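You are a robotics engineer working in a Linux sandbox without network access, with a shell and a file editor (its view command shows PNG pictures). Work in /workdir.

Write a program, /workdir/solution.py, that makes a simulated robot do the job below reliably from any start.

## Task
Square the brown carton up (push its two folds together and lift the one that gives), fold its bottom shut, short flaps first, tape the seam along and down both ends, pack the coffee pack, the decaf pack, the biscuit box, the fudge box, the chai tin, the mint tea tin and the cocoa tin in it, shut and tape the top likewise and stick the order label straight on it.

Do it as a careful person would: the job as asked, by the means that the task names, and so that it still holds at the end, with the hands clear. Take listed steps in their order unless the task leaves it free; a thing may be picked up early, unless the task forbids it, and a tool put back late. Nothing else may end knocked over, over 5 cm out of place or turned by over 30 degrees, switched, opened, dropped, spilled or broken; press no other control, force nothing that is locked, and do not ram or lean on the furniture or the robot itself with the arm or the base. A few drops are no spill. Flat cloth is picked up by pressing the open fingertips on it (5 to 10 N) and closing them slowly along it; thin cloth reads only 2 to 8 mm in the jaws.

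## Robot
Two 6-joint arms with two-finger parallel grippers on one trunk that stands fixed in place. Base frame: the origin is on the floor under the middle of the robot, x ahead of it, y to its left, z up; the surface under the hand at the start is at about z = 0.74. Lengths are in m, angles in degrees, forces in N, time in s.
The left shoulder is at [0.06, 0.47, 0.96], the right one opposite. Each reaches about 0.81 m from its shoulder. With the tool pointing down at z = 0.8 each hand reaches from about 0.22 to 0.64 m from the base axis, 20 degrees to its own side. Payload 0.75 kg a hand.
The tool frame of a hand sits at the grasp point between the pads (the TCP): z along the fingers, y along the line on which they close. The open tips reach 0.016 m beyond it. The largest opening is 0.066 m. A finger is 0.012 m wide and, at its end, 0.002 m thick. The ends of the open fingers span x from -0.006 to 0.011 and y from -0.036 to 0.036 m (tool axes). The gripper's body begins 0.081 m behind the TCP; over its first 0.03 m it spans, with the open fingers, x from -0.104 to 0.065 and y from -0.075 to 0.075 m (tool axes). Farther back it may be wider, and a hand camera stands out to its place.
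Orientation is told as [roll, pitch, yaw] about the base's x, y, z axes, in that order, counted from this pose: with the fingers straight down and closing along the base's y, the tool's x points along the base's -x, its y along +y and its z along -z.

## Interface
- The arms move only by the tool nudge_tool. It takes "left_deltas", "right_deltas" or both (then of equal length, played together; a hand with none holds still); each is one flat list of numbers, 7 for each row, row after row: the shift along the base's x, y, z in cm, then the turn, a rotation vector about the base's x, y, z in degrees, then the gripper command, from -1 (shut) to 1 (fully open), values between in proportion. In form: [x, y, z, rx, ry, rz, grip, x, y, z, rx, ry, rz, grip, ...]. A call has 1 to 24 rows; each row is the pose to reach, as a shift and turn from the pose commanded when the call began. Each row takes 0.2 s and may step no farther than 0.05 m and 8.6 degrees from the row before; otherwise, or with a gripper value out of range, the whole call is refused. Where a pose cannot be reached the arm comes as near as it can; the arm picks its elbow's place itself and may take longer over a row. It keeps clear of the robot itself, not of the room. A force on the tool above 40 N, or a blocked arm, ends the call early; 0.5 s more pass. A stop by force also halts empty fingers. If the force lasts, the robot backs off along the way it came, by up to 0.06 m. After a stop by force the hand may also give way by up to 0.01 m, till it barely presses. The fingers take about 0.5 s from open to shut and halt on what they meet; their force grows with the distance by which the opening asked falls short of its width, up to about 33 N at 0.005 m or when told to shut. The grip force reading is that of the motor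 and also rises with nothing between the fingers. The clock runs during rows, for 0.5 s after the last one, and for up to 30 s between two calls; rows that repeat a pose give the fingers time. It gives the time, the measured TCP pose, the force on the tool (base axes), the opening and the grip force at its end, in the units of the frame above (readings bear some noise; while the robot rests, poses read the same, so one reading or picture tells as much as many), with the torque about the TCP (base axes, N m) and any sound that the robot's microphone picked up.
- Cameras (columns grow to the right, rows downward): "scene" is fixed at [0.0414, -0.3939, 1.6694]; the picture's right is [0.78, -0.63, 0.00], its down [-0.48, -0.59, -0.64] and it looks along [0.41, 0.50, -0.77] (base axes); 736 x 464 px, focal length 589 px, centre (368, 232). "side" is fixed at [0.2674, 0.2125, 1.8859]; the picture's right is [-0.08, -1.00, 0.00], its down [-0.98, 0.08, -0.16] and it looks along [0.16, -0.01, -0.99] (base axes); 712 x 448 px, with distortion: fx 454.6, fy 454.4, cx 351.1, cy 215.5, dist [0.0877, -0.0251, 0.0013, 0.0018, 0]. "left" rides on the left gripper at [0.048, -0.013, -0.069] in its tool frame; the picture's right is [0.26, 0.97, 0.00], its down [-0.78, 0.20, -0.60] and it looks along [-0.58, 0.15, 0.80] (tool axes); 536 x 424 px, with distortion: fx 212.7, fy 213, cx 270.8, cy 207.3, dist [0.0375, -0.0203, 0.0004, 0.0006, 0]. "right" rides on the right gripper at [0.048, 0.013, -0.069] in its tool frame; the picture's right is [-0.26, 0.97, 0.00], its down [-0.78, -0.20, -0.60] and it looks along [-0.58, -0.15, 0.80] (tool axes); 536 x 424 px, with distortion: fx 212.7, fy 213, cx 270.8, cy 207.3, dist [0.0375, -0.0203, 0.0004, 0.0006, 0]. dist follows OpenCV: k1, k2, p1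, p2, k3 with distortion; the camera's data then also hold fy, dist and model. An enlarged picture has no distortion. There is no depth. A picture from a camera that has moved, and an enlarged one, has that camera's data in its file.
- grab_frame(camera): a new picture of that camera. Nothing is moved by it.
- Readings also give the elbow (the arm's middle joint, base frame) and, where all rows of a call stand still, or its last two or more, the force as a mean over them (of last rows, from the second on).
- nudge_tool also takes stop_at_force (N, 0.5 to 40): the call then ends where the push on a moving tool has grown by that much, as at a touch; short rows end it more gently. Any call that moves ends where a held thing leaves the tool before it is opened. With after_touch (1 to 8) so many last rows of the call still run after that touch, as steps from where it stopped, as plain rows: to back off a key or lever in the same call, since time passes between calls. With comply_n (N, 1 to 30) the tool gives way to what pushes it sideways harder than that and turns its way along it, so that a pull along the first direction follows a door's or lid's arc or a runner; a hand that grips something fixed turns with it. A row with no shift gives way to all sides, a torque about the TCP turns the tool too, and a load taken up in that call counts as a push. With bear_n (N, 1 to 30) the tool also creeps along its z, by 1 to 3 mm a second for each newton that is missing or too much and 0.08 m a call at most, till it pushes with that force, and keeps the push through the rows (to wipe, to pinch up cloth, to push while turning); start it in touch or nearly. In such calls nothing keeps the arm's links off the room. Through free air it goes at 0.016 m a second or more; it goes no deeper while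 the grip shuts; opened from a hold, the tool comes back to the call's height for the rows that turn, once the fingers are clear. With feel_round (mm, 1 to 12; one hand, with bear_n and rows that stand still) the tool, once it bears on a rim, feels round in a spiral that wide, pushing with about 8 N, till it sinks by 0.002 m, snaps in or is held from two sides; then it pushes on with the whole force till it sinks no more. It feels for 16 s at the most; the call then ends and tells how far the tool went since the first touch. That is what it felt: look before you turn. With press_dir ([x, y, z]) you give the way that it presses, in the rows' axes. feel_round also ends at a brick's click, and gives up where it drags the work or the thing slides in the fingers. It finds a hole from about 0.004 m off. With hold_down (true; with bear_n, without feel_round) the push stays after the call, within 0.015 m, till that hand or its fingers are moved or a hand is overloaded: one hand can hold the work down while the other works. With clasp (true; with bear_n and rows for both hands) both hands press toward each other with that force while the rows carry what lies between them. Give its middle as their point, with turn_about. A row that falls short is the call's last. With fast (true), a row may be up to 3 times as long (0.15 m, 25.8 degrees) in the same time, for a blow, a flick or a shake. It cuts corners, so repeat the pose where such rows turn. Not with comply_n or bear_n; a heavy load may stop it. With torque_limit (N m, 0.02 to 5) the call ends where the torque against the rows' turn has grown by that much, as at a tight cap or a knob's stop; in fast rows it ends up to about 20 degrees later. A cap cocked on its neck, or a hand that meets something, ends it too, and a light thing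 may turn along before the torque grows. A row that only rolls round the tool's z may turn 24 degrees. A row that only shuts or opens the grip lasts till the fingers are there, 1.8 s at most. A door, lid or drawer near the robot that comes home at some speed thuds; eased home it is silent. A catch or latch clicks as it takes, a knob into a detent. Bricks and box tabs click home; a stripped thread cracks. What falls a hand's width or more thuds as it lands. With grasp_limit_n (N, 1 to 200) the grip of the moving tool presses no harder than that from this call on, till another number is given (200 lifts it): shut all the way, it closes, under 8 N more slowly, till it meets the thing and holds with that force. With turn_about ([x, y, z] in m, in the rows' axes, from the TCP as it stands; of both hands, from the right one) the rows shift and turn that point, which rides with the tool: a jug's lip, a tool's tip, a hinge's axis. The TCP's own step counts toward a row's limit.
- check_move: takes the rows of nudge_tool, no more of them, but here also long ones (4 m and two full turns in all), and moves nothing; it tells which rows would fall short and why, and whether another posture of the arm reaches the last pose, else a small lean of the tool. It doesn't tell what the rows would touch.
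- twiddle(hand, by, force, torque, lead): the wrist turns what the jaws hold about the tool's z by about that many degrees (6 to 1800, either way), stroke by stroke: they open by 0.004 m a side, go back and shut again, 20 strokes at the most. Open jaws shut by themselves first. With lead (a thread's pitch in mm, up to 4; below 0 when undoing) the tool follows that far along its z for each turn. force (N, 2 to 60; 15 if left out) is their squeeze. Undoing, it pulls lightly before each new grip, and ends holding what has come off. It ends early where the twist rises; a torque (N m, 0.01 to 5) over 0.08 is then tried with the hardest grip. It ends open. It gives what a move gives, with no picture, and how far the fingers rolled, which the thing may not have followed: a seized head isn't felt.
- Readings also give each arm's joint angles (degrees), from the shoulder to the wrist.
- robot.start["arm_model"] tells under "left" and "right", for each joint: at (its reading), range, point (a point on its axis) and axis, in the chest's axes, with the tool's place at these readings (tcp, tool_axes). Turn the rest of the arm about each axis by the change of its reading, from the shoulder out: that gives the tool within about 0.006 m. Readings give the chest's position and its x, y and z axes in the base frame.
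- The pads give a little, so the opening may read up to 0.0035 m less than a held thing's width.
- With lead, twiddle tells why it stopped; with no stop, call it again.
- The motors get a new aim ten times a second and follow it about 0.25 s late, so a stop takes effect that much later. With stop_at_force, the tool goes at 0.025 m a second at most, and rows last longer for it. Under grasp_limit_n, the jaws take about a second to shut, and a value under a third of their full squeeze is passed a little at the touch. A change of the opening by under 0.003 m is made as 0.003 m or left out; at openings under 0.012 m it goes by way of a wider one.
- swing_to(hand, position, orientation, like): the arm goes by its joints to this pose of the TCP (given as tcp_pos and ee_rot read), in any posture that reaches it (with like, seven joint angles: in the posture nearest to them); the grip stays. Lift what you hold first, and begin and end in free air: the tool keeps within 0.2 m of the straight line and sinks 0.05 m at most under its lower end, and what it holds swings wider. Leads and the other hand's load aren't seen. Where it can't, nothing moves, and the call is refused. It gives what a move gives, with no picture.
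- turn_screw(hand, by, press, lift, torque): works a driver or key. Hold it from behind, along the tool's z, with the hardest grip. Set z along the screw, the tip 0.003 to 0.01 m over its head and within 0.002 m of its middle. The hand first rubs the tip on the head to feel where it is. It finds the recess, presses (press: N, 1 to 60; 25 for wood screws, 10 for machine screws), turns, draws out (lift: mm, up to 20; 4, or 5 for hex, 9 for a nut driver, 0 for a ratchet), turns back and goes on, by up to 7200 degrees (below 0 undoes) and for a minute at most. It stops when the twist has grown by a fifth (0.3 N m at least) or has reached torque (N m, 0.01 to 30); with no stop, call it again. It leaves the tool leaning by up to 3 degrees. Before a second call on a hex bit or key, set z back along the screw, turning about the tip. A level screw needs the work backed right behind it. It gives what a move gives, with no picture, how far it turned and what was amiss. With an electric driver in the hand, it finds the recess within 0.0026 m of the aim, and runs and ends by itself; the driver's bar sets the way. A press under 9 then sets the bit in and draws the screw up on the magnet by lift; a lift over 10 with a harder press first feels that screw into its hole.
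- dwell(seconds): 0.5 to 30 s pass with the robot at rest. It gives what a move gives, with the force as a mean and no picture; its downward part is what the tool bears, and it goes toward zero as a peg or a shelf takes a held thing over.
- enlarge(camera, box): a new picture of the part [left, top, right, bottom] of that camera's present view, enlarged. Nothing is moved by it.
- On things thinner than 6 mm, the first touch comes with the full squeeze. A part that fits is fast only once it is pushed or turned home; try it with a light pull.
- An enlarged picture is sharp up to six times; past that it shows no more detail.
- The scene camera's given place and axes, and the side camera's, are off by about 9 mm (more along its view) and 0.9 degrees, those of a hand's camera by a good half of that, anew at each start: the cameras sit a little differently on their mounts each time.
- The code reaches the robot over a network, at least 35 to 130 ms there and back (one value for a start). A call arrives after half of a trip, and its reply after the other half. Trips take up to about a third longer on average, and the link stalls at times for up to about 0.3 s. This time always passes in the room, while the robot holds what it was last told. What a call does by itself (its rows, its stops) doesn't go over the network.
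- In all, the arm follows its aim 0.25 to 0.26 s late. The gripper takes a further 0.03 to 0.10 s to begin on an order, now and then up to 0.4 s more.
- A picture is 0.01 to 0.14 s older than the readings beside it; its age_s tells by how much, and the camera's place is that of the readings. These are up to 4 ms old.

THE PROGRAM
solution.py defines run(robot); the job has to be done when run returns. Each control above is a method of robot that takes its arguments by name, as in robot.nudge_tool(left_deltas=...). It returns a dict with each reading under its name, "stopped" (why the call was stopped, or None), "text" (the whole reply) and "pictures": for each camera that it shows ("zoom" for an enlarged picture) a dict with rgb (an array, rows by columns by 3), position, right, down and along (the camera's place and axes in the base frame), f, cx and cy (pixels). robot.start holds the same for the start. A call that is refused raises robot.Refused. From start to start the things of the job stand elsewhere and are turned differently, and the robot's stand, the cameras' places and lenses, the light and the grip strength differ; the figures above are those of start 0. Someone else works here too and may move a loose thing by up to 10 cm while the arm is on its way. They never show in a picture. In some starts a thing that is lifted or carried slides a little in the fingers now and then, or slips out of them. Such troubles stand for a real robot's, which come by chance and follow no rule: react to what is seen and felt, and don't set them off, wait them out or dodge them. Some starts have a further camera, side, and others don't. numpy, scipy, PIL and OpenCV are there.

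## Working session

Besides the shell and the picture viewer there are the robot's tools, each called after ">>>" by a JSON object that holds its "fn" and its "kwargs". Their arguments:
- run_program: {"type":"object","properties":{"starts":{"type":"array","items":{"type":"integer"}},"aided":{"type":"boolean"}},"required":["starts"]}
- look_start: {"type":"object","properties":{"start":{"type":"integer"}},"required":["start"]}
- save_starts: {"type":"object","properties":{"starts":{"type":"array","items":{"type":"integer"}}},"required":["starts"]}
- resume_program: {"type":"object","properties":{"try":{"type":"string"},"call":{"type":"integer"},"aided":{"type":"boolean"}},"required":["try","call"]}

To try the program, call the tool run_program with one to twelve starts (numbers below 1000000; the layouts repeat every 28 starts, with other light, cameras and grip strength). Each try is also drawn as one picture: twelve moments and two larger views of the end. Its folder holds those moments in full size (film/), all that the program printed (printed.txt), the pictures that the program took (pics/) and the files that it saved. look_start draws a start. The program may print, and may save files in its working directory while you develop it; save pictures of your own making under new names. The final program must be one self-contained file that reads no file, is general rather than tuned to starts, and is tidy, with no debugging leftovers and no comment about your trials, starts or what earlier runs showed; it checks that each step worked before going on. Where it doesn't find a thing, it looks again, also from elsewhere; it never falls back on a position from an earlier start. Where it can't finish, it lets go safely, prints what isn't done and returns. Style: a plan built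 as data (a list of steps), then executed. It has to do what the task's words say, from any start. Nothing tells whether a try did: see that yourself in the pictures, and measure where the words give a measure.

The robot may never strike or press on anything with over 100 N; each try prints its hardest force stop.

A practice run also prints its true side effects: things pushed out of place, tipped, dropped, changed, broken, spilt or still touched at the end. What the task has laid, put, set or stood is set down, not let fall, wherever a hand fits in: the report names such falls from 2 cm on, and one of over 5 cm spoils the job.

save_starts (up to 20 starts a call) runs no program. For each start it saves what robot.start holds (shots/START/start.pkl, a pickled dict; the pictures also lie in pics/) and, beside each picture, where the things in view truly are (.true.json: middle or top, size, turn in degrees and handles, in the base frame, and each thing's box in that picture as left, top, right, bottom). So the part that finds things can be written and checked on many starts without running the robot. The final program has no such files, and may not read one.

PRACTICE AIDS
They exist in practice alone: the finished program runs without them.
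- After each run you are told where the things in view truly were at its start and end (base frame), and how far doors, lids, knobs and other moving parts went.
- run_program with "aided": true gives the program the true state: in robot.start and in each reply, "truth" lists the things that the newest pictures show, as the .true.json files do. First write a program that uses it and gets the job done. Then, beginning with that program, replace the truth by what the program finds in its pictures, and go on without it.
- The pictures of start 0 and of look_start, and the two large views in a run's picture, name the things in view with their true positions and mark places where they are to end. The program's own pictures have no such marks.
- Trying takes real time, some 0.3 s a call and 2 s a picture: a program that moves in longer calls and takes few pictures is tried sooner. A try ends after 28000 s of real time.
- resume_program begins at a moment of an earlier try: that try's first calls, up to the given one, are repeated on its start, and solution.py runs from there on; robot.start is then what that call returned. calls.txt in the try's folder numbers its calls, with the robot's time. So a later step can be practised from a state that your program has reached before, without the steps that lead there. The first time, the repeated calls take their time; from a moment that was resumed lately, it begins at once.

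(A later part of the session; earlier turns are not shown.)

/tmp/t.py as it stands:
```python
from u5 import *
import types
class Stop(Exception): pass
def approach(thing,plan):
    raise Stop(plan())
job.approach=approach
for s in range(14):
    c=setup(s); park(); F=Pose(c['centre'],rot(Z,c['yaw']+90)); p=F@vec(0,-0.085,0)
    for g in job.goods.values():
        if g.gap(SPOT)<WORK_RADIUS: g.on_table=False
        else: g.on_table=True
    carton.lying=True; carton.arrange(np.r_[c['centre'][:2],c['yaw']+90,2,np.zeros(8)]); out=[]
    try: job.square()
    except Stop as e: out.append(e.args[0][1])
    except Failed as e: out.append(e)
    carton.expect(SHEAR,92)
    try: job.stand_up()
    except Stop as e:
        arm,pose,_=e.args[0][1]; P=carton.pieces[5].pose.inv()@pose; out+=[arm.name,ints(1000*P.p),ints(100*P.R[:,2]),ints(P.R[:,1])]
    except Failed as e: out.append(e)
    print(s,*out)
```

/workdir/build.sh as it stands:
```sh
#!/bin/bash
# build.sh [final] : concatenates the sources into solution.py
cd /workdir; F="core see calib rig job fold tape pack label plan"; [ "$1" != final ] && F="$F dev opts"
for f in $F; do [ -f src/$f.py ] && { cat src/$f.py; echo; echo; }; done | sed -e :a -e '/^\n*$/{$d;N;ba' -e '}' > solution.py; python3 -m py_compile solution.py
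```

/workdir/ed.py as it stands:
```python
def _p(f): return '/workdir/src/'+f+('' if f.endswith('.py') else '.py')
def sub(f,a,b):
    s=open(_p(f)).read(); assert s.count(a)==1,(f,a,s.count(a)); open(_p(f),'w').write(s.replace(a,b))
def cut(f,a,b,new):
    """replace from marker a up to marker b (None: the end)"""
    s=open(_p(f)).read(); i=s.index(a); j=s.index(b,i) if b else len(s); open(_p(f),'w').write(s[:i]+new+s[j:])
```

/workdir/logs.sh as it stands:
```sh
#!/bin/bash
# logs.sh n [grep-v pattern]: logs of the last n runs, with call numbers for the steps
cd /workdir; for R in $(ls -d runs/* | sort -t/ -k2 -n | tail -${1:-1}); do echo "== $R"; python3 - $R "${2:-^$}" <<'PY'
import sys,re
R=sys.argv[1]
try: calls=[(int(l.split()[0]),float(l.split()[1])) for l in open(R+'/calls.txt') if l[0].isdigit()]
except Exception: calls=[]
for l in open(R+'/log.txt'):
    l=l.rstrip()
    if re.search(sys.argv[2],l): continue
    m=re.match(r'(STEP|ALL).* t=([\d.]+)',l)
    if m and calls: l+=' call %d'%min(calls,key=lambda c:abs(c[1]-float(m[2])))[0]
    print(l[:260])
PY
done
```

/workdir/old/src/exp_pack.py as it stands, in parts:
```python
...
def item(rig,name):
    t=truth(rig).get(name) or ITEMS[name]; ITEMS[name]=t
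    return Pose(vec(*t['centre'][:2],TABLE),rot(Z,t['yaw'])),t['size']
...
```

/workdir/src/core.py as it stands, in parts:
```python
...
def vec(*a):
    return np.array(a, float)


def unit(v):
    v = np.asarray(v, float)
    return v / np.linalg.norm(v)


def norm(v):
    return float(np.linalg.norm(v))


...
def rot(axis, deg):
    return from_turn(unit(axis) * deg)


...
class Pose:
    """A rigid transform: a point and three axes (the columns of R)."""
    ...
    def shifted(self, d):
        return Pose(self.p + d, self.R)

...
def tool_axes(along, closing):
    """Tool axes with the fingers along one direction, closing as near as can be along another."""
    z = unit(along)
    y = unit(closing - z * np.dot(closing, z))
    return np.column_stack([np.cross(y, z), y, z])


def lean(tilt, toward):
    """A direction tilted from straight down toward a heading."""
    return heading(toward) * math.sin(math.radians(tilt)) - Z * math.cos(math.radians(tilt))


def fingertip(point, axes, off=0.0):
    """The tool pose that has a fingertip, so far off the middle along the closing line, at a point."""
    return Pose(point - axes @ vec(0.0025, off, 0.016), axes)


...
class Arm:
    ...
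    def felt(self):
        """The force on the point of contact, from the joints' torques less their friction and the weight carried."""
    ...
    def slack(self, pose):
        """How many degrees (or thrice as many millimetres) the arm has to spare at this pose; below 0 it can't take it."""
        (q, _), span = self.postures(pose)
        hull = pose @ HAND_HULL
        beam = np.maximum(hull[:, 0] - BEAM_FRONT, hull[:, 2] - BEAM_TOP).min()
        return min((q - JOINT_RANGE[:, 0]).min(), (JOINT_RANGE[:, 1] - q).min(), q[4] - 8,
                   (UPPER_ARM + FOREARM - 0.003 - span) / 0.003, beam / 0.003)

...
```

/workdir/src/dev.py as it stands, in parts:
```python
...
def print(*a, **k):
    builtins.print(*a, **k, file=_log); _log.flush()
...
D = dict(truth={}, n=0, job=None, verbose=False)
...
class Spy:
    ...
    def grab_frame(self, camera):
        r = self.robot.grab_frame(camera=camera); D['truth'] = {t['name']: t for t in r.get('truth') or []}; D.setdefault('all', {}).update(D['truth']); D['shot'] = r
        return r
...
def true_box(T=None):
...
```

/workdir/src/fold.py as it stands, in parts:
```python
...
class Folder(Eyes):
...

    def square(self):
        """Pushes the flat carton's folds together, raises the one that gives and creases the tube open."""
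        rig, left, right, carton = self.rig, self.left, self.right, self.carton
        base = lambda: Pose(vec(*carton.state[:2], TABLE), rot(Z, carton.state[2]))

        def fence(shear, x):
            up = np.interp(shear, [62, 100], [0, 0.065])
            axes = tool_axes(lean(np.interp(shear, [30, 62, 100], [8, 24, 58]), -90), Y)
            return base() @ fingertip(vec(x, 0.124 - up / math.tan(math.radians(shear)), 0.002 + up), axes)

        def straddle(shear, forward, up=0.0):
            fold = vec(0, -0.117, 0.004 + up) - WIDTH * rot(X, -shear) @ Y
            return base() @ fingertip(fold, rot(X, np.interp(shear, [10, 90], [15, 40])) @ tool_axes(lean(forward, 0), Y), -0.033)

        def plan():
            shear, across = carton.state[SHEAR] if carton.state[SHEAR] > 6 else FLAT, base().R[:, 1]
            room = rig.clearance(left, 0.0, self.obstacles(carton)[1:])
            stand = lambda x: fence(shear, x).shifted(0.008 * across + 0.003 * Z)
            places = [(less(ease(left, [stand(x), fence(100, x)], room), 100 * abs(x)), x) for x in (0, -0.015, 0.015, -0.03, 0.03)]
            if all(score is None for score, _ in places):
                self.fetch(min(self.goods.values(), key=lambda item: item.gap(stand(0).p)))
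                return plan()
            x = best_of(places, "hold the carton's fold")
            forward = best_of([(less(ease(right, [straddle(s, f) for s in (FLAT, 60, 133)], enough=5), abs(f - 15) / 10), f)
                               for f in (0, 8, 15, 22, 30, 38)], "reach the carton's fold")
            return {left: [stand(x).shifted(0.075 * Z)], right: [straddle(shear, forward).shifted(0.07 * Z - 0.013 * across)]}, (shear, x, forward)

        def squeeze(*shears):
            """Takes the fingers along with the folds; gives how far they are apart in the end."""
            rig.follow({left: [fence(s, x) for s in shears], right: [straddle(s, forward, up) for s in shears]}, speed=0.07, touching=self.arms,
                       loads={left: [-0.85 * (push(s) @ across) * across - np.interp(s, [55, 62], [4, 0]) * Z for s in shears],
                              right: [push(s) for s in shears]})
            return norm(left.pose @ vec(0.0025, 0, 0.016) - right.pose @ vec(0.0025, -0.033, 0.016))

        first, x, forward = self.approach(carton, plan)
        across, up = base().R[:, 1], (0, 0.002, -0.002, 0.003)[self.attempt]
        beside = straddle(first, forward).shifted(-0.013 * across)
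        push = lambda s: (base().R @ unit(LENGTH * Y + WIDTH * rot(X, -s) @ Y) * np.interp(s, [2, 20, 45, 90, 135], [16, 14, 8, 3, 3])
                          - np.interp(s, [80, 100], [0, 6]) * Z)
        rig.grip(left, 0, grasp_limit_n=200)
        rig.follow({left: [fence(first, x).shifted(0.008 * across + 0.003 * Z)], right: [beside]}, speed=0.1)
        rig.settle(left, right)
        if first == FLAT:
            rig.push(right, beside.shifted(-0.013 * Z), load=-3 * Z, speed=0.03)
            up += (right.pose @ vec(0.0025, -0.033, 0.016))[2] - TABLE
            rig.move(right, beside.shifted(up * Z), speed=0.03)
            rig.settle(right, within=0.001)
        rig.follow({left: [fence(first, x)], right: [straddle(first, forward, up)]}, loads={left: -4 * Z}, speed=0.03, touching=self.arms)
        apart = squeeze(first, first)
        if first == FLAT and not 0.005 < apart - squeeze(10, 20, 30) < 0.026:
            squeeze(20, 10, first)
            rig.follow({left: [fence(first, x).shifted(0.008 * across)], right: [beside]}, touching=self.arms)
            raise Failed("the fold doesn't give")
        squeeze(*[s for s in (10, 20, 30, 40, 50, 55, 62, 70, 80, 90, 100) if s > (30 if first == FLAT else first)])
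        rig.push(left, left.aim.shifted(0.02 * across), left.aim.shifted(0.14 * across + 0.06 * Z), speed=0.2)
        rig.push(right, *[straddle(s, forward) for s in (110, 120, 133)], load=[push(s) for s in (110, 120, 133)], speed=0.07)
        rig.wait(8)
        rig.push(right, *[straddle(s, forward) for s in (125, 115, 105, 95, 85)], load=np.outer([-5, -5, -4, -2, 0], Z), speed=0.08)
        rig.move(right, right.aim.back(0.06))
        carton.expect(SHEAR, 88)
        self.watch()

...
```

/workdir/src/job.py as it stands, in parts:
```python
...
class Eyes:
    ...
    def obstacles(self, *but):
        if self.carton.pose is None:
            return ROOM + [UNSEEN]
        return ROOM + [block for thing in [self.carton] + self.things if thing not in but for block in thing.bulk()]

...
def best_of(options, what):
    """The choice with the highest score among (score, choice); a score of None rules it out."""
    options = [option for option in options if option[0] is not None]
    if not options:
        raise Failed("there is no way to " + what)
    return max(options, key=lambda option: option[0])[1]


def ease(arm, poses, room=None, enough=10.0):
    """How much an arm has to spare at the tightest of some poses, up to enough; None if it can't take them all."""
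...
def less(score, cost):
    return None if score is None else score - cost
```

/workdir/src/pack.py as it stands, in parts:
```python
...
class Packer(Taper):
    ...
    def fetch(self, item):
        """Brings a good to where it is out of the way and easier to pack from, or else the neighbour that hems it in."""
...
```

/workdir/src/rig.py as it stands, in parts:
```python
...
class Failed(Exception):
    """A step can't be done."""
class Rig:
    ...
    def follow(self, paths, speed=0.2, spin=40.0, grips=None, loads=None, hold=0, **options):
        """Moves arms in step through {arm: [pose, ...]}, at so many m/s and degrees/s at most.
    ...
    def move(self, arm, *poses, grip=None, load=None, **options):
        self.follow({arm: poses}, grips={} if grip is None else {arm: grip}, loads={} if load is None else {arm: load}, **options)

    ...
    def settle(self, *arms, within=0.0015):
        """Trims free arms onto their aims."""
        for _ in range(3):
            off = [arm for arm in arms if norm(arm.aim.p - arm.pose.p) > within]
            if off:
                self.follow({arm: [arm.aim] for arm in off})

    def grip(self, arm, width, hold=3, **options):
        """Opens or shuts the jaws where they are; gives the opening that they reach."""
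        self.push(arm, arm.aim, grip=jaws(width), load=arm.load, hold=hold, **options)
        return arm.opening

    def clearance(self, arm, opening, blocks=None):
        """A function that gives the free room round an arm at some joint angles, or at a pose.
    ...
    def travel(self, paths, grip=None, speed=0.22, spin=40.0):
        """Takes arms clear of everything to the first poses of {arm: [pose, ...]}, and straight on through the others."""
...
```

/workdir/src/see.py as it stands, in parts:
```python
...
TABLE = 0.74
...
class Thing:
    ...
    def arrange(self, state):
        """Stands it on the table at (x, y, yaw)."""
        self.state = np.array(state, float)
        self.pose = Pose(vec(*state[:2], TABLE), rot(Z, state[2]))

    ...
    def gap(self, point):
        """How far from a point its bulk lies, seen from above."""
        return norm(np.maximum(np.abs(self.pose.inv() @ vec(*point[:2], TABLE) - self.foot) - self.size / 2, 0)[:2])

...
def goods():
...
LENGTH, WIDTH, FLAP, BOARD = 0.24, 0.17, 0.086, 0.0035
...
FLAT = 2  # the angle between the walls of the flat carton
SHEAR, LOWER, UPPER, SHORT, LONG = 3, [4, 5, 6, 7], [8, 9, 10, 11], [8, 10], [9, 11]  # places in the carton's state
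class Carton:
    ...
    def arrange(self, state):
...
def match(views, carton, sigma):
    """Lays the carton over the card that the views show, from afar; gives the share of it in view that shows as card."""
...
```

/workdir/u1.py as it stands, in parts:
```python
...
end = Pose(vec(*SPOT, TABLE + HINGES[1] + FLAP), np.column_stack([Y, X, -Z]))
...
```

>>> {"fn": "resume_program", "kwargs": {"try": "128_start3", "call": 54, "aided": true}}

```text
start 3: the program ran to its end; ended at 227 s after 158 calls; force stops 0; side effects: none; picture: runs/129_start3/film.png
truly, at the start (base frame, m): brown carton middle [0.382, -0.042, 0.742], turned -93.0 degrees; coffee pack middle [0.33, 0.193, 0.757], turned 96.0 degrees; brown carton inside top [0.338, -0.04, 0.828], turned -93.0 degrees; decaf pack middle [0.42, 0.185, 0.757], turned 114.0 degrees; biscuit box middle [0.516, 0.173, 0.755], turned -90.0 degrees; fudge box middle [0.572, 0.002, 0.754], turned -92.0 degrees; chai tin middle [0.589, 0.359, 0.758], turned 19.0 degrees; mint tea tin middle [0.331, 0.407, 0.758], turned -38.0 degrees; cocoa tin middle [0.508, 0.296, 0.758], turned 43.0 degrees; order label middle [0.7, -0.373, 0.815], turned -84.0 degrees; brown carton left wall middle [0.384, -0.007, 0.749], turned to 2.0 degrees (shut 90.0, open 0.0); brown carton front bottom flap middle [0.288, -0.038, 0.742], turned to 0.0 degrees (shut 90.0, open 0.0); brown carton left bottom flap middle [0.294, -0.003, 0.749], turned to 0.0 degrees (shut 90.0, open 0.0); brown carton back wall middle [0.374, -0.212, 0.752], turned to 178.0 degrees (shut 90.0, open 0.0); brown carton back bottom flap middle [0.28, -0.208, 0.752], turned to 0.0 degrees (shut 90.0, open 0.0); brown carton left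 top flap middle [0.474, -0.012, 0.749], turned to 0.0 degrees (shut 90.0, open 0.0)
truly, at the end (base frame, m): brown carton middle [0.386, -0.008, 0.742], turned -93.0 degrees; coffee pack middle [0.33, 0.193, 0.757], turned 96.0 degrees; brown carton inside top [0.341, -0.006, 0.828], turned -93.0 degrees; decaf pack middle [0.422, 0.187, 0.757], turned 116.0 degrees; biscuit box middle [0.516, 0.173, 0.755], turned -90.0 degrees; fudge box middle [0.59, -0.229, 0.754], turned -120.0 degrees; chai tin middle [0.589, 0.359, 0.758], turned 19.0 degrees; mint tea tin middle [0.331, 0.407, 0.758], turned -38.0 degrees; cocoa tin middle [0.508, 0.296, 0.758], turned 43.0 degrees; order label middle [0.7, -0.373, 0.815], turned -84.0 degrees; brown carton left wall middle [0.388, 0.027, 0.749], turned to 2.0 degrees (shut 90.0, open 0.0); brown carton right wall middle [0.374, -0.213, 0.745], turned to 2.0 degrees (shut 90.0, open 0.0); brown carton left bottom flap middle [0.298, 0.032, 0.749], turned to 0.0 degrees (shut 90.0, open 0.0); brown carton left top flap middle [0.478, 0.021, 0.749], turned to 0.0 degrees (shut 90.0, open 0.0); brown carton back wall middle [0.376, -0.178, 0.752], turned to 178.0 degrees (shut 90.0, open 0.0); brown carton right top flap middle [0.463, -0.219, 0.745], turned to -0.0 degrees (shut 90.0, open 0.0)
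truly, parts that move: brown carton left wall turns from 90 (shut) to 0 (open) degrees: 2 at the start, 2 to 7.3 on the way, 2 at the end; brown carton front bottom flap turns from 90 (shut) to 0 (open) degrees: 0 at the start, 0 to 0 on the way, 0 at the end; brown carton left bottom flap turns from 90 (shut) to 0 (open) degrees: 0 at the start, 0 to 0 on the way, 0 at the end; brown carton back wall turns from 90 (shut) to 0 (open) degrees: 178 at the start, 172.7 to 178 on the way, 178 at the end; brown carton back bottom flap turns from 90 (shut) to 0 (open) degrees: 0 at the start, 0 to 0 on the way, 0 at the end; brown carton left top flap turns from 90 (shut) to 0 (open) degrees: 0 at the start, 0 to 0 on the way, 0 at the end; brown carton front top flap turns from 90 (shut) to 0 (open) degrees: 0 at the start, 0 to 0 on the way, 0 at the end; brown carton back top flap turns from 90 (shut) to 0 (open) degrees: 0 at the start, 0 to 0 on the way, 0 at the end
```

```bash
cd /workdir; ./logs.sh 1
```

```text
== runs/129_start3
resume (np.float64(0.0), (2, 0))
lean 8 zl 0.0 zr 11.0 bias 0.5 1.0 got 0.2 12.1: [7: F2 d390.9 phi2.0] [11: F1 d375.6 phi2.0] [15: F2 d362.2 phi2.0] [19: F3 d349.7 phi2.0] [24: F2 d333.9 phi2.0]
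    after phi 2.0
lean 8 zl 0.0 zr 8.5 bias 0.5 1.2 got 0.1 6.8: [7: F7 d413.9 phi2.0] [11: F12 d414.0 phi2.0] [15: F16 d413.7 phi2.0] [19: F19 d413.4 phi2.0] [24: F25 d413.1 phi2.0]
    after phi 2.0
lean 25 zl 0.0 zr 8.5 bias 2.5 1.0 got 1.2 6.3: [7: F7 d411.1 phi2.0] [11: F11 d411.0 phi2.0] [15: F16 d411.0 phi2.0] [19: F19 d410.9 phi2.0] [24: F25 d410.8 phi2.0]
    after phi 2.0
lean 25 zl 3.0 zr 8.5 bias 0.7 1.3 got 8.8 9.1: [7: F1 d386.7 phi2.0] [11: F1 d373.3 phi2.0] [15: F1 d360.5 phi2.0] [19: F2 d348.5 phi2.0] [24: F1 d334.0 phi2.0]
    after phi 2.0
lean 25 zl 3.0 zr 11.0 bias 0.8 1.4 got 8.3 11.2: [7: F1 d387.8 phi2.0] [11: F1 d375.6 phi2.0] [15: F2 d362.0 phi2.0] [19: F2 d349.4 phi2.0] [24: F2 d334.4 phi2.0]
    after phi 2.0
lean 25 zl 3.0 zr 7.0 bias 0.6 1.5 got 4.1 6.8: [7: F8 d408.0 phi2.0] [11: F11 d407.7 phi2.0] [15: F14 d407.5 phi2.0] [19: F18 d406.8 phi7.3]
    after phi 2.0
lean 35 zl 0.0 zr 8.5 bias 7.1 1.0 got 3.7 8.3: [7: F2 d389.2 phi2.0] [11: F2 d376.0 phi2.0] [15: F2 d363.6 phi2.0] [19: F3 d351.1 phi2.0] [24: F2 d335.0 phi2.0]
    after phi 2.0
```

```bash
cd /workdir; cat > src/opts.py <<'E'
STOP=None; MOST_FAILS=0; D["verbose"]=0
def experiment(job):
    self=job; rig, left, right, carton = self.rig, self.left, self.right, self.carton
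    base = lambda: Pose(vec(*carton.state[:2], TABLE), rot(Z, carton.state[2]))
    across=base().R[:,1]
    def fence(c,z,out=0):
        o,ln,w=c; half=0.002+w/2 if o=='Y' else 0.006
        return base() @ fingertip(vec(0, 0.122+half+out, z+half*math.sin(math.radians(ln))), tool_axes(lean(ln, -90), {'Y':Y,'X':X,'x':-X}[o]))
    def straddle(shear,z,out=0,fw=8):
        fold = vec(0, -0.117-out, z-0.0059) - WIDTH * rot(X, -shear) @ Y
        return base() @ fingertip(fold, rot(X, 15) @ tool_axes(lean(fw, 0), Y), -0.033)
    tips=lambda:(left.pose@vec(0.0025,0,0.016),right.pose@vec(0.0025,-0.033,0.016))
    def phi():
        rig.robot.grab_frame('side' if 'side' in rig.robot.start['pictures'] else 'scene'); b=true_box(); return b[1] if b else -1
    rig.travel({right:[straddle(2,0.08,0.013)]})
    for c in CASES:
        zr=0.008
        if left.slack(fence(c,0))<1: print(c,'no reach'); continue
        rig.travel({left:[fence(c,0.06,0.008)]}); rig.grip(left,c[2],grasp_limit_n=200)
        rig.follow({left:[fence(c,0.006,0.008)],right:[straddle(2,0.01,0.013)]},speed=0.1); rig.settle(left,right)
        rig.follow({left:[fence(c,-0.002,0.008)],right:[straddle(2,-0.002,0.013)]},speed=0.03,touching=self.arms,loads={left:-2*Z,right:-2*Z})
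        bl,br=(t[2]-TABLE for t in tips())
        rig.move(right,straddle(2,br+zr,0.013),speed=0.03); rig.settle(right,within=0.001)
        rig.follow({left:[fence(c,0)],right:[straddle(2,br+zr)]},speed=0.03,touching=self.arms,loads={left:-3*Z})
        go=lambda s,f: rig.follow({left:[fence(c,0)],right:[straddle(s,br+zr)]},speed=0.05,touching=self.arms,loads={left:-0.85*f*across-3*Z,right:f*across})
        go(2,7); out='%s o%.1f bias %.1f %.1f got %.1f %.1f:'%(c,1e3*left.opening,bl*1e3,br*1e3,(tips()[0][2]-TABLE-bl)*1e3,(tips()[1][2]-TABLE-br)*1e3)
        for f in (11,15,19,23,28):
            go(7,f); p=phi(); out+=' [%d: F%.0f d%.1f phi%.1f]'%(f,-right.felt()@across,1e3*norm(tips()[0]-tips()[1]),p)
            if p>3.5 or -right.felt()@across<5: break
        print(out)
        go(2,5); rig.follow({left:[fence(c,0.002,0.008)],right:[straddle(2,br+zr,0.013)]},speed=0.05,touching=self.arms)
        rig.move(left,fence(c,0.06,0.008))
        rig.robot.grab_frame('scene'); b=true_box(); carton.arrange(carton.state+np.r_[(b[0].p-carton.pose.p)[:2]*vec(0,1),np.zeros(10)])
CASES=[('Y',20,0.006),('Y',25,0.005),('Y',15,0.01),('Y',20,0.009),('X',12,0),('X',17,0),('X',24,0),('x',12,0),('x',17,0),('x',24,0)]
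E
./build.sh
```

```text
(no output)
```

>>> {"fn": "resume_program", "kwargs": {"try": "128_start3", "call": 54, "aided": true}}

```text
start 3: the program ran to its end; ended at 275 s after 184 calls; force stops 0; side effects: none; picture: runs/130_start3/film.png
truly, at the start (base frame, m): brown carton middle [0.382, -0.042, 0.742], turned -93.0 degrees; coffee pack middle [0.33, 0.193, 0.757], turned 96.0 degrees; brown carton inside top [0.338, -0.04, 0.828], turned -93.0 degrees; decaf pack middle [0.42, 0.185, 0.757], turned 114.0 degrees; biscuit box middle [0.516, 0.173, 0.755], turned -90.0 degrees; fudge box middle [0.572, 0.002, 0.754], turned -92.0 degrees; chai tin middle [0.589, 0.359, 0.758], turned 19.0 degrees; mint tea tin middle [0.331, 0.407, 0.758], turned -38.0 degrees; cocoa tin middle [0.508, 0.296, 0.758], turned 43.0 degrees; order label middle [0.7, -0.373, 0.815], turned -84.0 degrees; brown carton left wall middle [0.384, -0.007, 0.749], turned to 2.0 degrees (shut 90.0, open 0.0); brown carton front bottom flap middle [0.288, -0.038, 0.742], turned to 0.0 degrees (shut 90.0, open 0.0); brown carton left bottom flap middle [0.294, -0.003, 0.749], turned to 0.0 degrees (shut 90.0, open 0.0); brown carton back wall middle [0.374, -0.212, 0.752], turned to 178.0 degrees (shut 90.0, open 0.0); brown carton back bottom flap middle [0.28, -0.208, 0.752], turned to 0.0 degrees (shut 90.0, open 0.0); brown carton left top flap middle [0.474, -0.012, 0.749], turned to 0.0 degrees (shut 90.0, open 0.0)
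truly, at the end (base frame, m): brown carton middle [0.392, -0.022, 0.742], turned -93.0 degrees; coffee pack middle [0.33, 0.193, 0.757], turned 96.0 degrees; brown carton inside top [0.347, -0.02, 0.828], turned -93.0 degrees; decaf pack middle [0.42, 0.185, 0.757], turned 115.0 degrees; biscuit box middle [0.516, 0.173, 0.755], turned -90.0 degrees; fudge box middle [0.59, -0.229, 0.754], turned -120.0 degrees; chai tin middle [0.589, 0.359, 0.758], turned 19.0 degrees; mint tea tin middle [0.331, 0.407, 0.758], turned -38.0 degrees; cocoa tin middle [0.508, 0.296, 0.758], turned 43.0 degrees; order label middle [0.7, -0.373, 0.815], turned -84.0 degrees; brown carton back wall middle [0.382, -0.192, 0.752], turned to 178.0 degrees (shut 90.0, open 0.0); brown carton right bottom flap middle [0.29, -0.222, 0.745], turned to -0.0 degrees (shut 90.0, open 0.0); brown carton left wall middle [0.394, 0.013, 0.749], turned to 2.0 degrees (shut 90.0, open 0.0); brown carton back bottom flap middle [0.288, -0.187, 0.752], turned to 0.0 degrees (shut 90.0, open 0.0); brown carton back top flap middle [0.475, -0.197, 0.752], turned to 0.0 degrees (shut 90.0, open 0.0); brown carton left bottom flap middle [0.304, 0.018, 0.749], turned to 0.0 degrees (shut 90.0, open 0.0)
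truly, parts that move: brown carton left wall turns from 90 (shut) to 0 (open) degrees: 2 at the start, 2 to 7.4 on the way, 2 at the end; brown carton front bottom flap turns from 90 (shut) to 0 (open) degrees: 0 at the start, 0 to 0 on the way, 0 at the end; brown carton left bottom flap turns from 90 (shut) to 0 (open) degrees: 0 at the start, 0 to 0 on the way, 0 at the end; brown carton back wall turns from 90 (shut) to 0 (open) degrees: 178 at the start, 172.6 to 178 on the way, 178 at the end; brown carton back bottom flap turns from 90 (shut) to 0 (open) degrees: 0 at the start, 0 to 0 on the way, 0 at the end; brown carton left top flap turns from 90 (shut) to 0 (open) degrees: 0 at the start, 0 to 0 on the way, 0 at the end; brown carton right top flap turns from 90 (shut) to 0 (open) degrees: -0 at the start, -0 to -0 on the way, -0 at the end; brown carton back top flap turns from 90 (shut) to 0 (open) degrees: 0 at the start, 0 to 0 on the way, 0 at the end
```

```bash
cd /workdir; ./logs.sh 1
```

```text
== runs/130_start3
resume (np.float64(0.0), (2, 0))
('Y', 20, 0.006) o5.3 bias 2.1 1.3 got 0.2 7.8: [11: F9 d411.2 phi2.0] [15: F15 d410.4 phi7.0]
('Y', 25, 0.005) o5.9 bias 2.5 1.0 got 0.2 8.6: [11: F9 d410.5 phi2.0] [15: F12 d409.9 phi6.8]
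('Y', 15, 0.01) o9.1 bias 2.5 1.1 got -0.1 8.1: [11: F9 d413.3 phi2.0] [15: F12 d412.8 phi7.3]
('Y', 20, 0.009) o9.5 bias 2.9 1.2 got -0.2 7.4: [11: F9 d413.3 phi2.0] [15: F14 d412.1 phi7.0]
('X', 12, 0) o0.0 bias 1.8 1.0 got 0.1 7.7: [11: F9 d412.2 phi2.0] [15: F14 d411.1 phi7.0]
('X', 17, 0) o0.0 bias 2.2 1.1 got 0.1 8.6: [11: F11 d410.9 phi5.5]
('X', 24, 0) o0.0 bias 3.1 1.1 got -0.2 7.2: [11: F9 d411.4 phi2.0] [15: F15 d410.8 phi6.1]
('x', 12, 0) o0.0 bias 1.3 1.5 got 0.1 7.8: [11: F9 d413.6 phi5.1]
('x', 17, 0) o0.0 bias 1.9 1.2 got 0.2 7.5: [11: F11 d413.5 phi2.0] [15: F14 d412.1 phi7.4]
('x', 24, 0) o0.0 bias 2.4 0.9 got 0.1 6.3: [11: F10 d412.8 phi2.0] [15: F13 d412.3 phi7.2]
```

```bash
cd /workdir; cat > /tmp/e.py <<'E'
from ed import *
cut('fold','    def square(self):','        rig.push(left, left.aim.shifted(0.02 * across)','''    def square(self):
        """Pushes the flat carton's folds together, raises the one that gives and creases the tube open.

        It gives only to a push between its two layers, so the fingertips find their height from the table.
        """
        rig, left, right, carton = self.rig, self.left, self.right, self.carton
        base = lambda: Pose(vec(*carton.state[:2], TABLE), rot(Z, carton.state[2]))

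        def fence(shear, x):
            up = np.interp(shear, [62, 100], [0, 0.065])
            axes = tool_axes(lean(np.interp(shear, [30, 62, 100], [18, 24, 58]), -90), Y)
            return base() @ fingertip(vec(x, 0.124 - up / math.tan(math.radians(shear)), 0.004 + up), axes, -0.004)

        def straddle(shear, forward, up=0.0):
            fold = vec(0, -0.117, 0.003 + up) - WIDTH * rot(X, -shear) @ Y
            return base() @ fingertip(fold, rot(X, np.interp(shear, [10, 90], [15, 40])) @ tool_axes(lean(forward, 0), Y), -0.033)

        def plan():
            shear, across = carton.state[SHEAR] if carton.state[SHEAR] > 6 else FLAT, base().R[:, 1]
            room = rig.clearance(left, 0.008, self.obstacles(carton)[1:])
            stand = lambda x: fence(shear, x).shifted(0.008 * across + 0.003 * Z)
            places = [(less(ease(left, [stand(x), fence(100, x)], room), 100 * abs(x)), x) for x in (0, -0.015, 0.015, -0.03, 0.03)]
            if all(score is None for score, _ in places):
                self.fetch(min(self.goods.values(), key=lambda item: item.gap(stand(0).p)))
                return plan()
            x = best_of(places, "hold the carton's fold")
            forward = best_of([(less(ease(right, [straddle(s, f) for s in (FLAT, 60, 133)], enough=5), abs(f - 8) / 10), f)
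                               for f in (0, 8, 15, 22, 30, 38)], "reach the carton's fold")
            return {left: [stand(x).shifted(0.075 * Z)], right: [straddle(shear, forward).shifted(0.07 * Z - 0.013 * across)]}, (shear, x, forward)

        def squeeze(*shears):
            """Takes the fingers along with the folds; gives how far they are apart in the end."""
            rig.follow({left: [fence(s, x) for s in shears], right: [straddle(s, forward, up) for s in shears]}, speed=0.07, touching=self.arms,
                       loads={left: [-0.85 * (push(s) @ across) * across - np.interp(s, [55, 62], [4, 0]) * Z for s in shears],
                              right: [push(s) for s in shears]})
            return norm(left.pose @ vec(0.0025, 0, 0.016) - right.pose @ vec(0.0025, -0.033, 0.016))

        first, x, forward = self.approach(carton, plan)
        across, up = base().R[:, 1], (0, -0.0015, 0.0015, 0)[self.attempt]
        ready = {left: fence(first, x).shifted(0.008 * across + 0.003 * Z), right: straddle(first, forward).shifted(-0.013 * across)}
        push = lambda s: (base().R @ unit(LENGTH * Y + WIDTH * rot(X, -s) @ Y) * np.interp(s, [10, 20, 45, 90], [21, 15, 8, 3])
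                          - np.interp(s, [80, 100], [0, 6]) * Z)
        rig.grip(left, 0.008, grasp_limit_n=200)
        rig.follow({arm: [pose] for arm, pose in ready.items()}, speed=0.1)
        rig.settle(left, right, within=0.003)
        if first == FLAT:
            rig.follow({left: [ready[left].shifted(-0.005 * Z)], right: [ready[right].shifted(-0.011 * Z)]},
                       loads=dict.fromkeys(self.arms, -2 * Z), speed=0.03, touching=self.arms)
            up += (right.pose @ vec(0.0025, -0.033, 0.016))[2] - TABLE - 0.006 * math.sin(math.radians(forward))
            rig.move(right, ready[right].shifted(up * Z), speed=0.03)
            rig.settle(right, within=0.001)
        rig.follow({left: [fence(first, x)], right: [straddle(first, forward, up)]}, loads={left: -4 * Z}, speed=0.03, touching=self.arms)
        apart = squeeze(first, first)
        if first == FLAT and not 0.005 < apart - squeeze(10, 20, 30) < 0.026:
            squeeze(20, 10, first)
            rig.follow({arm: [pose, pose.shifted(0.08 * Z)] for arm, pose in ready.items()}, touching=self.arms)
            raise Failed("the fold doesn't give")
        squeeze(*[s for s in (10, 20, 30, 40, 50, 55, 62, 70, 80, 90, 100) if s > (30 if first == FLAT else first)])
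''')
E
./py /tmp/e.py && echo 'STOP=(3,0); MOST_FAILS=1; D["verbose"]=0; D["tips"]=(2,0)' > src/opts.py && ./build.sh && ./py /tmp/t.py | cut -c1-60
```

```text
0 (2, 0, 15) right (0,0,74) (-50,0,-87) (0,-1,0)
1 (2, 0.03, 8) right (0,0,74) (-50,0,-87) (0,-1,0)
2 (2, 0.03, 8) right (0,0,74) (-50,0,-87) (0,-1,0)
3 (2, 0, 8) right (0,0,74) (-50,-21,-84) (0,-1,0)
4 (2, 0, 8) right (0,0,74) (-50,0,-87) (0,-1,0)
5 (2, 0, 8) right (0,0,74) (-50,0,-87) (0,-1,0)
6 (2, 0, 8) right (0,0,74) (-50,0,-87) (0,-1,0)
7 (2, 0, 8) right (0,0,74) (-50,0,-87) (0,-1,0)
8 (2, 0, 8) right (0,0,74) (-50,-21,-84) (0,-1,0)
9 (2, -0.03, 8) right (0,0,74) (-50,0,-87) (0,-1,0)
10 (2, 0.015, 15) right (0,0,74) (-50,0,-87) (0,-1,0)
11 (2, 0, 8) right (0,0,74) (-50,0,-87) (0,-1,0)
12 (2, 0, 8) right (0,0,74) (-50,0,-87) (0,-1,0)
13 (2, 0.015, 8) right (0,0,74) (-50,0,-87) (0,-1,0)
```

```bash
cd /workdir; nproc; echo 'STOP=None; MOST_FAILS=2; D["verbose"]=0' > src/opts.py && ./build.sh; cat > brief.sh <<'E'
#!/bin/bash
# brief.sh n : condensed logs
cd /workdir; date; ./logs.sh ${1:-1} 'confirm True|pick_out True|check t=|set down|lifted|watch t=|STEP \d+\.\d (watch|shift|survey|make_room)|STEP (7|8|9|1[0-3])\.2 pack|taped share (1|0.9)|inside True|tape\(' | python3 -c "
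import sys,re
out='';
for l in sys.stdin:
    l=l.rstrip(); m=re.match(r'STEP (\d+\.\d) (\w+).* t=(\d+).* call (\d+)',l)
    if m and m[2]!='check': out+=' %s:%s@%s#%s'%(m[1],m[2][:6],m[3],m[4]); continue
    if out: print(out); out=''
    print(l[:230])
print(out)"
E
chmod +x brief.sh
```

```text
2
```

>>> {"fn": "run_program", "kwargs": {"starts": [0,1,2,3], "aided": true}}

```text
start 0: the program ran to its end; ended at 796 s after 513 calls; force stops 1, the hardest at 40 N; side effects: tp carton back top is still touched; tp carton front top is still touched; picture: runs/131_start0/film.png
truly, at the start (base frame, m): brown carton middle [0.45, 0.115, 0.742], turned -90.0 degrees; coffee pack middle [0.34, 0.4, 0.757], turned 113.0 degrees; brown carton inside top [0.405, 0.115, 0.828], turned -90.0 degrees; decaf pack middle [0.501, 0.296, 0.757], turned -92.0 degrees; biscuit box middle [0.618, 0.315, 0.755], turned -50.0 degrees; fudge box middle [0.638, 0.139, 0.754], turned 56.0 degrees; chai tin middle [0.518, 0.513, 0.758], turned -165.0 degrees; mint tea tin middle [0.341, 0.506, 0.758], turned -32.0 degrees; cocoa tin middle [0.457, 0.405, 0.758], turned -176.0 degrees; order label middle [0.695, -0.27, 0.815], turned -90.0 degrees; brown carton back bottom flap middle [0.356, -0.055, 0.752], turned to 0.0 degrees (shut 90.0, open 0.0); brown carton front bottom flap middle [0.356, 0.115, 0.742], turned to 0.0 degrees (shut 90.0, open 0.0); brown carton left bottom flap middle [0.36, 0.15, 0.749], turned to 0.0 degrees (shut 90.0, open 0.0); brown carton back wall middle [0.45, -0.055, 0.752], turned to 178.0 degrees (shut 90.0, open 0.0); brown carton left wall middle [0.45, 0.15, 0.749], turned to 2.0 degrees (shut 90.0, open 0.0);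 brown carton right wall middle [0.45, -0.09, 0.745], turned to 2.0 degrees (shut 90.0, open 0.0)
truly, at the end (base frame, m): brown carton middle [0.438, 0.023, 0.792], turned -19.0 degrees; coffee pack middle [0.384, 0.007, 0.764], turned 166.0 degrees; decaf pack middle [0.48, -0.02, 0.764], turned -19.0 degrees; biscuit box middle [0.346, -0.101, 0.762], turned -18.0 degrees; fudge box middle [0.447, -0.138, 0.761], turned -19.0 degrees; chai tin middle [0.464, -0.082, 0.765], turned 69.0 degrees; mint tea tin middle [0.416, -0.067, 0.761], turned -21.0 degrees; order label middle [0.695, -0.27, 0.815], turned -90.0 degrees; brown carton front top flap middle [0.427, -0.009, 0.87], turned to 50.9 degrees (shut 90.0, open 0.0); brown carton left top flap middle [0.339, -0.034, 0.84], turned to 88.9 degrees (shut 90.0, open 0.0); brown carton back top flap middle [0.39, -0.142, 0.886], turned to 2.9 degrees (shut 90.0, open 0.0); brown carton left wall middle [0.298, -0.022, 0.792], turned to 87.8 degrees (shut 90.0, open 0.0); brown carton back wall middle [0.389, -0.144, 0.792], turned to 92.2 degrees (shut 90.0, open 0.0); brown carton left bottom flap middle [0.339, -0.034, 0.745], turned to 89.7 degrees (shut 90.0, open 0.0); brown carton right top flap middle [0.488, -0.087, 0.842], turned to 85.6 degrees (shut 90.0, open 0.0); brown carton front bottom flap middle [0.424, -0.018, 0.742], turned to 90.0 degrees (shut 90.0, open 0.0)
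truly, parts that move: brown carton back bottom flap turns from 90 (shut) to 0 (open) degrees: 0 at the start, -0.9 to 90.3 on the way, 90 at the end; brown carton front bottom flap turns from 90 (shut) to 0 (open) degrees: 0 at the start, -0.8 to 90.4 on the way, 90 at the end; brown carton left bottom flap turns from 90 (shut) to 0 (open) degrees: 0 at the start, 0 to 154.5 on the way, 89.7 at the end; brown carton back wall turns from 90 (shut) to 0 (open) degrees: 178 at the start, 45 to 178 on the way, 92.2 at the end; brown carton left wall turns from 90 (shut) to 0 (open) degrees: 2 at the start, 2 to 135 on the way, 87.8 at the end; brown carton right wall turns from 90 (shut) to 0 (open) degrees: 2 at the start, 2 to 135 on the way, 87.7 at the end; brown carton back top flap turns from 90 (shut) to 0 (open) degrees: 0 at the start, -1.4 to 2.9 on the way, 2.9 at the end; brown carton front top flap turns from 90 (shut) to 0 (open) degrees: 0 at the start, 0 to 69.4 on the way, 50.9 at the end

start 1: the program ran to its end; ended at 886 s after 587 calls; force stops 0; side effects: none; picture: runs/131_start1/film.png
truly, at the start (base frame, m): brown carton middle [0.408, 0.033, 0.742], turned -78.0 degrees; coffee pack middle [0.328, 0.335, 0.757], turned 0.0 degrees; brown carton inside top [0.365, 0.023, 0.828], turned -78.0 degrees; decaf pack middle [0.347, 0.465, 0.757], turned 122.0 degrees; biscuit box middle [0.499, 0.283, 0.755], turned 96.0 degrees; fudge box middle [0.666, 0.375, 0.754], turned 103.0 degrees; chai tin middle [0.64, 0.279, 0.758], turned -71.0 degrees; mint tea tin middle [0.449, 0.468, 0.758], turned 162.0 degrees; cocoa tin middle [0.361, 0.208, 0.758], turned -166.0 degrees; order label middle [0.73, -0.256,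 0.815], turned -62.0 degrees; brown carton front bottom flap middle [0.316, 0.013, 0.742], turned to 0.0 degrees (shut 90.0, open 0.0); brown carton back bottom flap middle [0.352, -0.153, 0.752], turned to 0.0 degrees (shut 90.0, open 0.0); brown carton left bottom flap middle [0.313, 0.048, 0.749], turned to 0.0 degrees (shut 90.0, open 0.0); brown carton back wall middle [0.443, -0.133, 0.752], turned to 178.0 degrees (shut 90.0, open 0.0); brown carton left wall middle [0.401, 0.067, 0.749], turned to 2.0 degrees (shut 90.0, open 0.0); brown carton front top flap middle [0.5, 0.052, 0.742], turned to 0.0 degrees (shut 90.0, open 0.0)
truly, at the end (base frame, m): brown carton middle [0.418, 0.025, 0.792], turned -20.0 degrees; coffee pack middle [0.366, 0.015, 0.764], turned -19.0 degrees; brown carton inside top [0.388, -0.056, 0.748], turned -20.0 degrees; decaf pack middle [0.458, -0.019, 0.764], turned -20.0 degrees; biscuit box middle [0.324, -0.098, 0.762], turned 161.0 degrees; fudge box middle [0.425, -0.136, 0.761], turned 160.0 degrees; chai tin middle [0.445, -0.081, 0.765], turned -110.0 degrees; mint tea tin middle [0.388, -0.057, 0.761], turned 160.0 degrees; cocoa tin middle [0.337, -0.039, 0.765], turned 159.0 degrees; order label middle [0.372, -0.102, 0.845], turned -111.0 degrees; brown carton back top flap middle [0.379, -0.099, 0.843], turned to 90.2 degrees (shut 90.0, open 0.0); brown carton front top flap middle [0.403, -0.015, 0.843], turned to 90.2 degrees (shut 90.0, open 0.0); brown carton left top flap middle [0.317, -0.029, 0.839], turned to 90.0 degrees (shut 90.0, open 0.0); brown carton back wall middle [0.364, -0.14, 0.792], turned to 92.2 degrees (shut 90.0, open 0.0); brown carton right top flap middle [0.464, -0.086, 0.839],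 turned to 90.0 degrees (shut 90.0, open 0.0); red tape gun middle [0.461, -0.379, 0.769], turned 6.0 degrees
truly, parts that move: brown carton front bottom flap turns from 90 (shut) to 0 (open) degrees: 0 at the start, 0 to 90.4 on the way, 90 at the end; brown carton back bottom flap turns from 90 (shut) to 0 (open) degrees: 0 at the start, -0.2 to 90.3 on the way, 90 at the end; brown carton left bottom flap turns from 90 (shut) to 0 (open) degrees: 0 at the start, 0 to 154.4 on the way, 89.7 at the end; brown carton back wall turns from 90 (shut) to 0 (open) degrees: 178 at the start, 45 to 178 on the way, 92.2 at the end; brown carton left wall turns from 90 (shut) to 0 (open) degrees: 2 at the start, 2 to 135 on the way, 87.8 at the end; brown carton front top flap turns from 90 (shut) to 0 (open) degrees: 0 at the start, 0 to 90.3 on the way, 90.2 at the end; brown carton back top flap turns from 90 (shut) to 0 (open) degrees: 0 at the start, -3 to 90.3 on the way, 90.2 at the end; brown carton left top flap turns from 90 (shut) to 0 (open) degrees: 0 at the start, -0.2 to 129.5 on the way, 90 at the end

start 2: the program ran to its end; ended at 864 s after 536 calls; force stops 0; side effects: none; picture: runs/131_start2/film.png
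truly, at the start (base frame, m): brown carton middle [0.438, -0.018, 0.742], turned -89.0 degrees; coffee pack middle [0.412, 0.181, 0.757], turned 102.0 degrees; brown carton inside top [0.394, -0.018, 0.828], turned -89.0 degrees; decaf pack middle [0.637, 0.222, 0.757], turned 70.0 degrees; biscuit box middle [0.528, 0.225, 0.755], turned -124.0 degrees; fudge box middle [0.63, 0.378, 0.754], turned -68.0 degrees; chai tin middle [0.314, 0.175, 0.758], turned 170.0 degrees; mint tea tin middle [0.36, 0.369, 0.758], turned 5.0 degrees; cocoa tin middle [0.479, 0.333, 0.758], turned -6.0 degrees; order label middle [0.686, -0.296, 0.815], turned -106.0 degrees; brown carton left bottom flap middle [0.348, 0.017, 0.749], turned to 0.0 degrees (shut 90.0, open 0.0); brown carton front bottom flap middle [0.344, -0.019, 0.742], turned to 0.0 degrees (shut 90.0, open 0.0); brown carton left wall middle [0.438, 0.018, 0.749], turned to 2.0 degrees (shut 90.0, open 0.0); brown carton back bottom flap middle [0.346, -0.188, 0.752], turned to 0.0 degrees (shut 90.0, open 0.0); brown carton back wall middle [0.44, -0.187, 0.752], turned to 178.0 degrees (shut 90.0, open 0.0); brown carton left top flap middle [0.528, 0.019, 0.749], turned to 0.0 degrees (shut 90.0, open 0.0)
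truly, at the end (base frame, m): brown carton middle [0.428, 0.028, 0.792], turned -22.0 degrees; coffee pack middle [0.366, 0.02, 0.764], turned -16.0 degrees; brown carton inside top [0.396, -0.053, 0.748], turned -22.0 degrees; decaf pack middle [0.461, -0.014, 0.764], turned 159.0 degrees; biscuit box middle [0.329, -0.091, 0.762], turned 156.0 degrees; fudge box middle [0.421, -0.12, 0.761], turned -21.0 degrees; chai tin middle [0.452, -0.079, 0.765], turned -111.0 degrees; mint tea tin middle [0.401, -0.058, 0.761], turned -114.0 degrees; cocoa tin middle [0.355, -0.042, 0.765], turned -23.0 degrees; order label middle [0.38, -0.095, 0.845], turned -113.0 degrees; brown carton back top flap middle [0.384, -0.095, 0.843], turned to 90.2 degrees (shut 90.0, open 0.0); brown carton front top flap middle [0.412, -0.012, 0.843], turned to 90.2 degrees (shut 90.0, open 0.0); brown carton left top flap middle [0.325, -0.023, 0.839], turned to 90.0 degrees (shut 90.0, open 0.0); brown carton back wall middle [0.368, -0.135, 0.792], turned to 91.5 degrees (shut 90.0, open 0.0); brown carton right top flap middle [0.471, -0.084, 0.839], turned to 90.0 degrees (shut 90.0, open 0.0); brown carton left wall middle [0.285, -0.008, 0.792], turned to 88.5 degrees (shut 90.0, open 0.0)
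truly, parts that move: brown carton left bottom flap turns from 90 (shut) to 0 (open) degrees: 0 at the start, 0 to 154.2 on the way, 89.7 at the end; brown carton front bottom flap turns from 90 (shut) to 0 (open) degrees: 0 at the start, 0 to 90.4 on the way, 90 at the end; brown carton left wall turns from 90 (shut) to 0 (open) degrees: 2 at the start, 2 to 135 on the way, 88.5 at the end; brown carton back bottom flap turns from 90 (shut) to 0 (open) degrees: 0 at the start, -0.3 to 90.4 on the way, 90 at the end; brown carton back wall turns from 90 (shut) to 0 (open) degrees: 178 at the start, 45 to 178 on the way, 91.5 at the end; brown carton left top flap turns from 90 (shut) to 0 (open) degrees: 0 at the start, 0 to 129.5 on the way, 90 at the end; brown carton front top flap turns from 90 (shut) to 0 (open) degrees: 0 at the start, 0 to 90.3 on the way, 90.2 at the end; brown carton back top flap turns from 90 (shut) to 0 (open) degrees: 0 at the start, -0.5 to 90.3 on the way, 90.2 at the end

start 3: the program ran to its end; ended at 891 s after 554 calls; force stops 0; side effects: none; picture: runs/131_start3/film.png
truly, at the start (base frame, m): brown carton middle [0.382, -0.042, 0.742], turned -93.0 degrees; coffee pack middle [0.33, 0.193, 0.757], turned 96.0 degrees; brown carton inside top [0.338, -0.04, 0.828], turned -93.0 degrees; decaf pack middle [0.42, 0.185, 0.757], turned 114.0 degrees; biscuit box middle [0.516, 0.173, 0.755], turned -90.0 degrees; fudge box middle [0.572, 0.002, 0.754], turned -92.0 degrees; chai tin middle [0.589, 0.359, 0.758], turned 19.0 degrees; mint tea tin middle [0.331, 0.407, 0.758], turned -38.0 degrees; cocoa tin middle [0.508, 0.296, 0.758], turned 43.0 degrees; order label middle [0.7, -0.373,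 0.815], turned -84.0 degrees; brown carton left wall middle [0.384, -0.007, 0.749], turned to 2.0 degrees (shut 90.0, open 0.0); brown carton front bottom flap middle [0.288, -0.038, 0.742], turned to 0.0 degrees (shut 90.0, open 0.0); brown carton left bottom flap middle [0.294, -0.003, 0.749], turned to 0.0 degrees (shut 90.0, open 0.0); brown carton back wall middle [0.374, -0.212, 0.752], turned to 178.0 degrees (shut 90.0, open 0.0); brown carton back bottom flap middle [0.28, -0.208, 0.752], turned to 0.0 degrees (shut 90.0, open 0.0); brown carton left top flap middle [0.474, -0.012, 0.749], turned to 0.0 degrees (shut 90.0, open 0.0)
truly, at the end (base frame, m): brown carton middle [0.419, 0.028, 0.792], turned -22.0 degrees; coffee pack middle [0.363, 0.019, 0.764], turned -18.0 degrees; brown carton inside top [0.388, -0.053, 0.748], turned -22.0 degrees; decaf pack middle [0.458, -0.018, 0.764], turned 157.0 degrees; biscuit box middle [0.325, -0.092, 0.762], turned -26.0 degrees; fudge box middle [0.428, -0.135, 0.761], turned 160.0 degrees; chai tin middle [0.44, -0.079, 0.765], turned -22.0 degrees; mint tea tin middle [0.395, -0.058, 0.761], turned -112.0 degrees; cocoa tin middle [0.348, -0.04, 0.765], turned 67.0 degrees; order label middle [0.365, -0.096, 0.845], turned -112.0 degrees; brown carton back top flap middle [0.378, -0.096, 0.843], turned to 90.2 degrees (shut 90.0, open 0.0); brown carton front top flap middle [0.404, -0.013, 0.843], turned to 90.2 degrees (shut 90.0, open 0.0); brown carton right top flap middle [0.463, -0.085, 0.839], turned to 90.0 degrees (shut 90.0, open 0.0); brown carton left top flap middle [0.318, -0.024, 0.839], turned to 90.0 degrees (shut 90.0, open 0.0); brown carton back wall middle [0.362, -0.136, 0.792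], turned to 92.2 degrees (shut 90.0, open 0.0); red tape gun middle [0.409, -0.474, 0.769], turned 11.0 degrees
truly, parts that move: brown carton left wall turns from 90 (shut) to 0 (open) degrees: 2 at the start, 2 to 135 on the way, 87.8 at the end; brown carton front bottom flap turns from 90 (shut) to 0 (open) degrees: 0 at the start, 0 to 90.3 on the way, 90 at the end; brown carton left bottom flap turns from 90 (shut) to 0 (open) degrees: 0 at the start, 0 to 153.5 on the way, 89.7 at the end; brown carton back wall turns from 90 (shut) to 0 (open) degrees: 178 at the start, 45 to 178 on the way, 92.2 at the end; brown carton back bottom flap turns from 90 (shut) to 0 (open) degrees: 0 at the start, -1.3 to 90.3 on the way, 90 at the end; brown carton left top flap turns from 90 (shut) to 0 (open) degrees: 0 at the start, 0 to 129.5 on the way, 90 at the end; brown carton front top flap turns from 90 (shut) to 0 (open) degrees: 0 at the start, 0 to 90.3 on the way, 90.2 at the end; brown carton back top flap turns from 90 (shut) to 0 (open) degrees: 0 at the start, -0.9 to 90.3 on the way, 90.2 at the end
```

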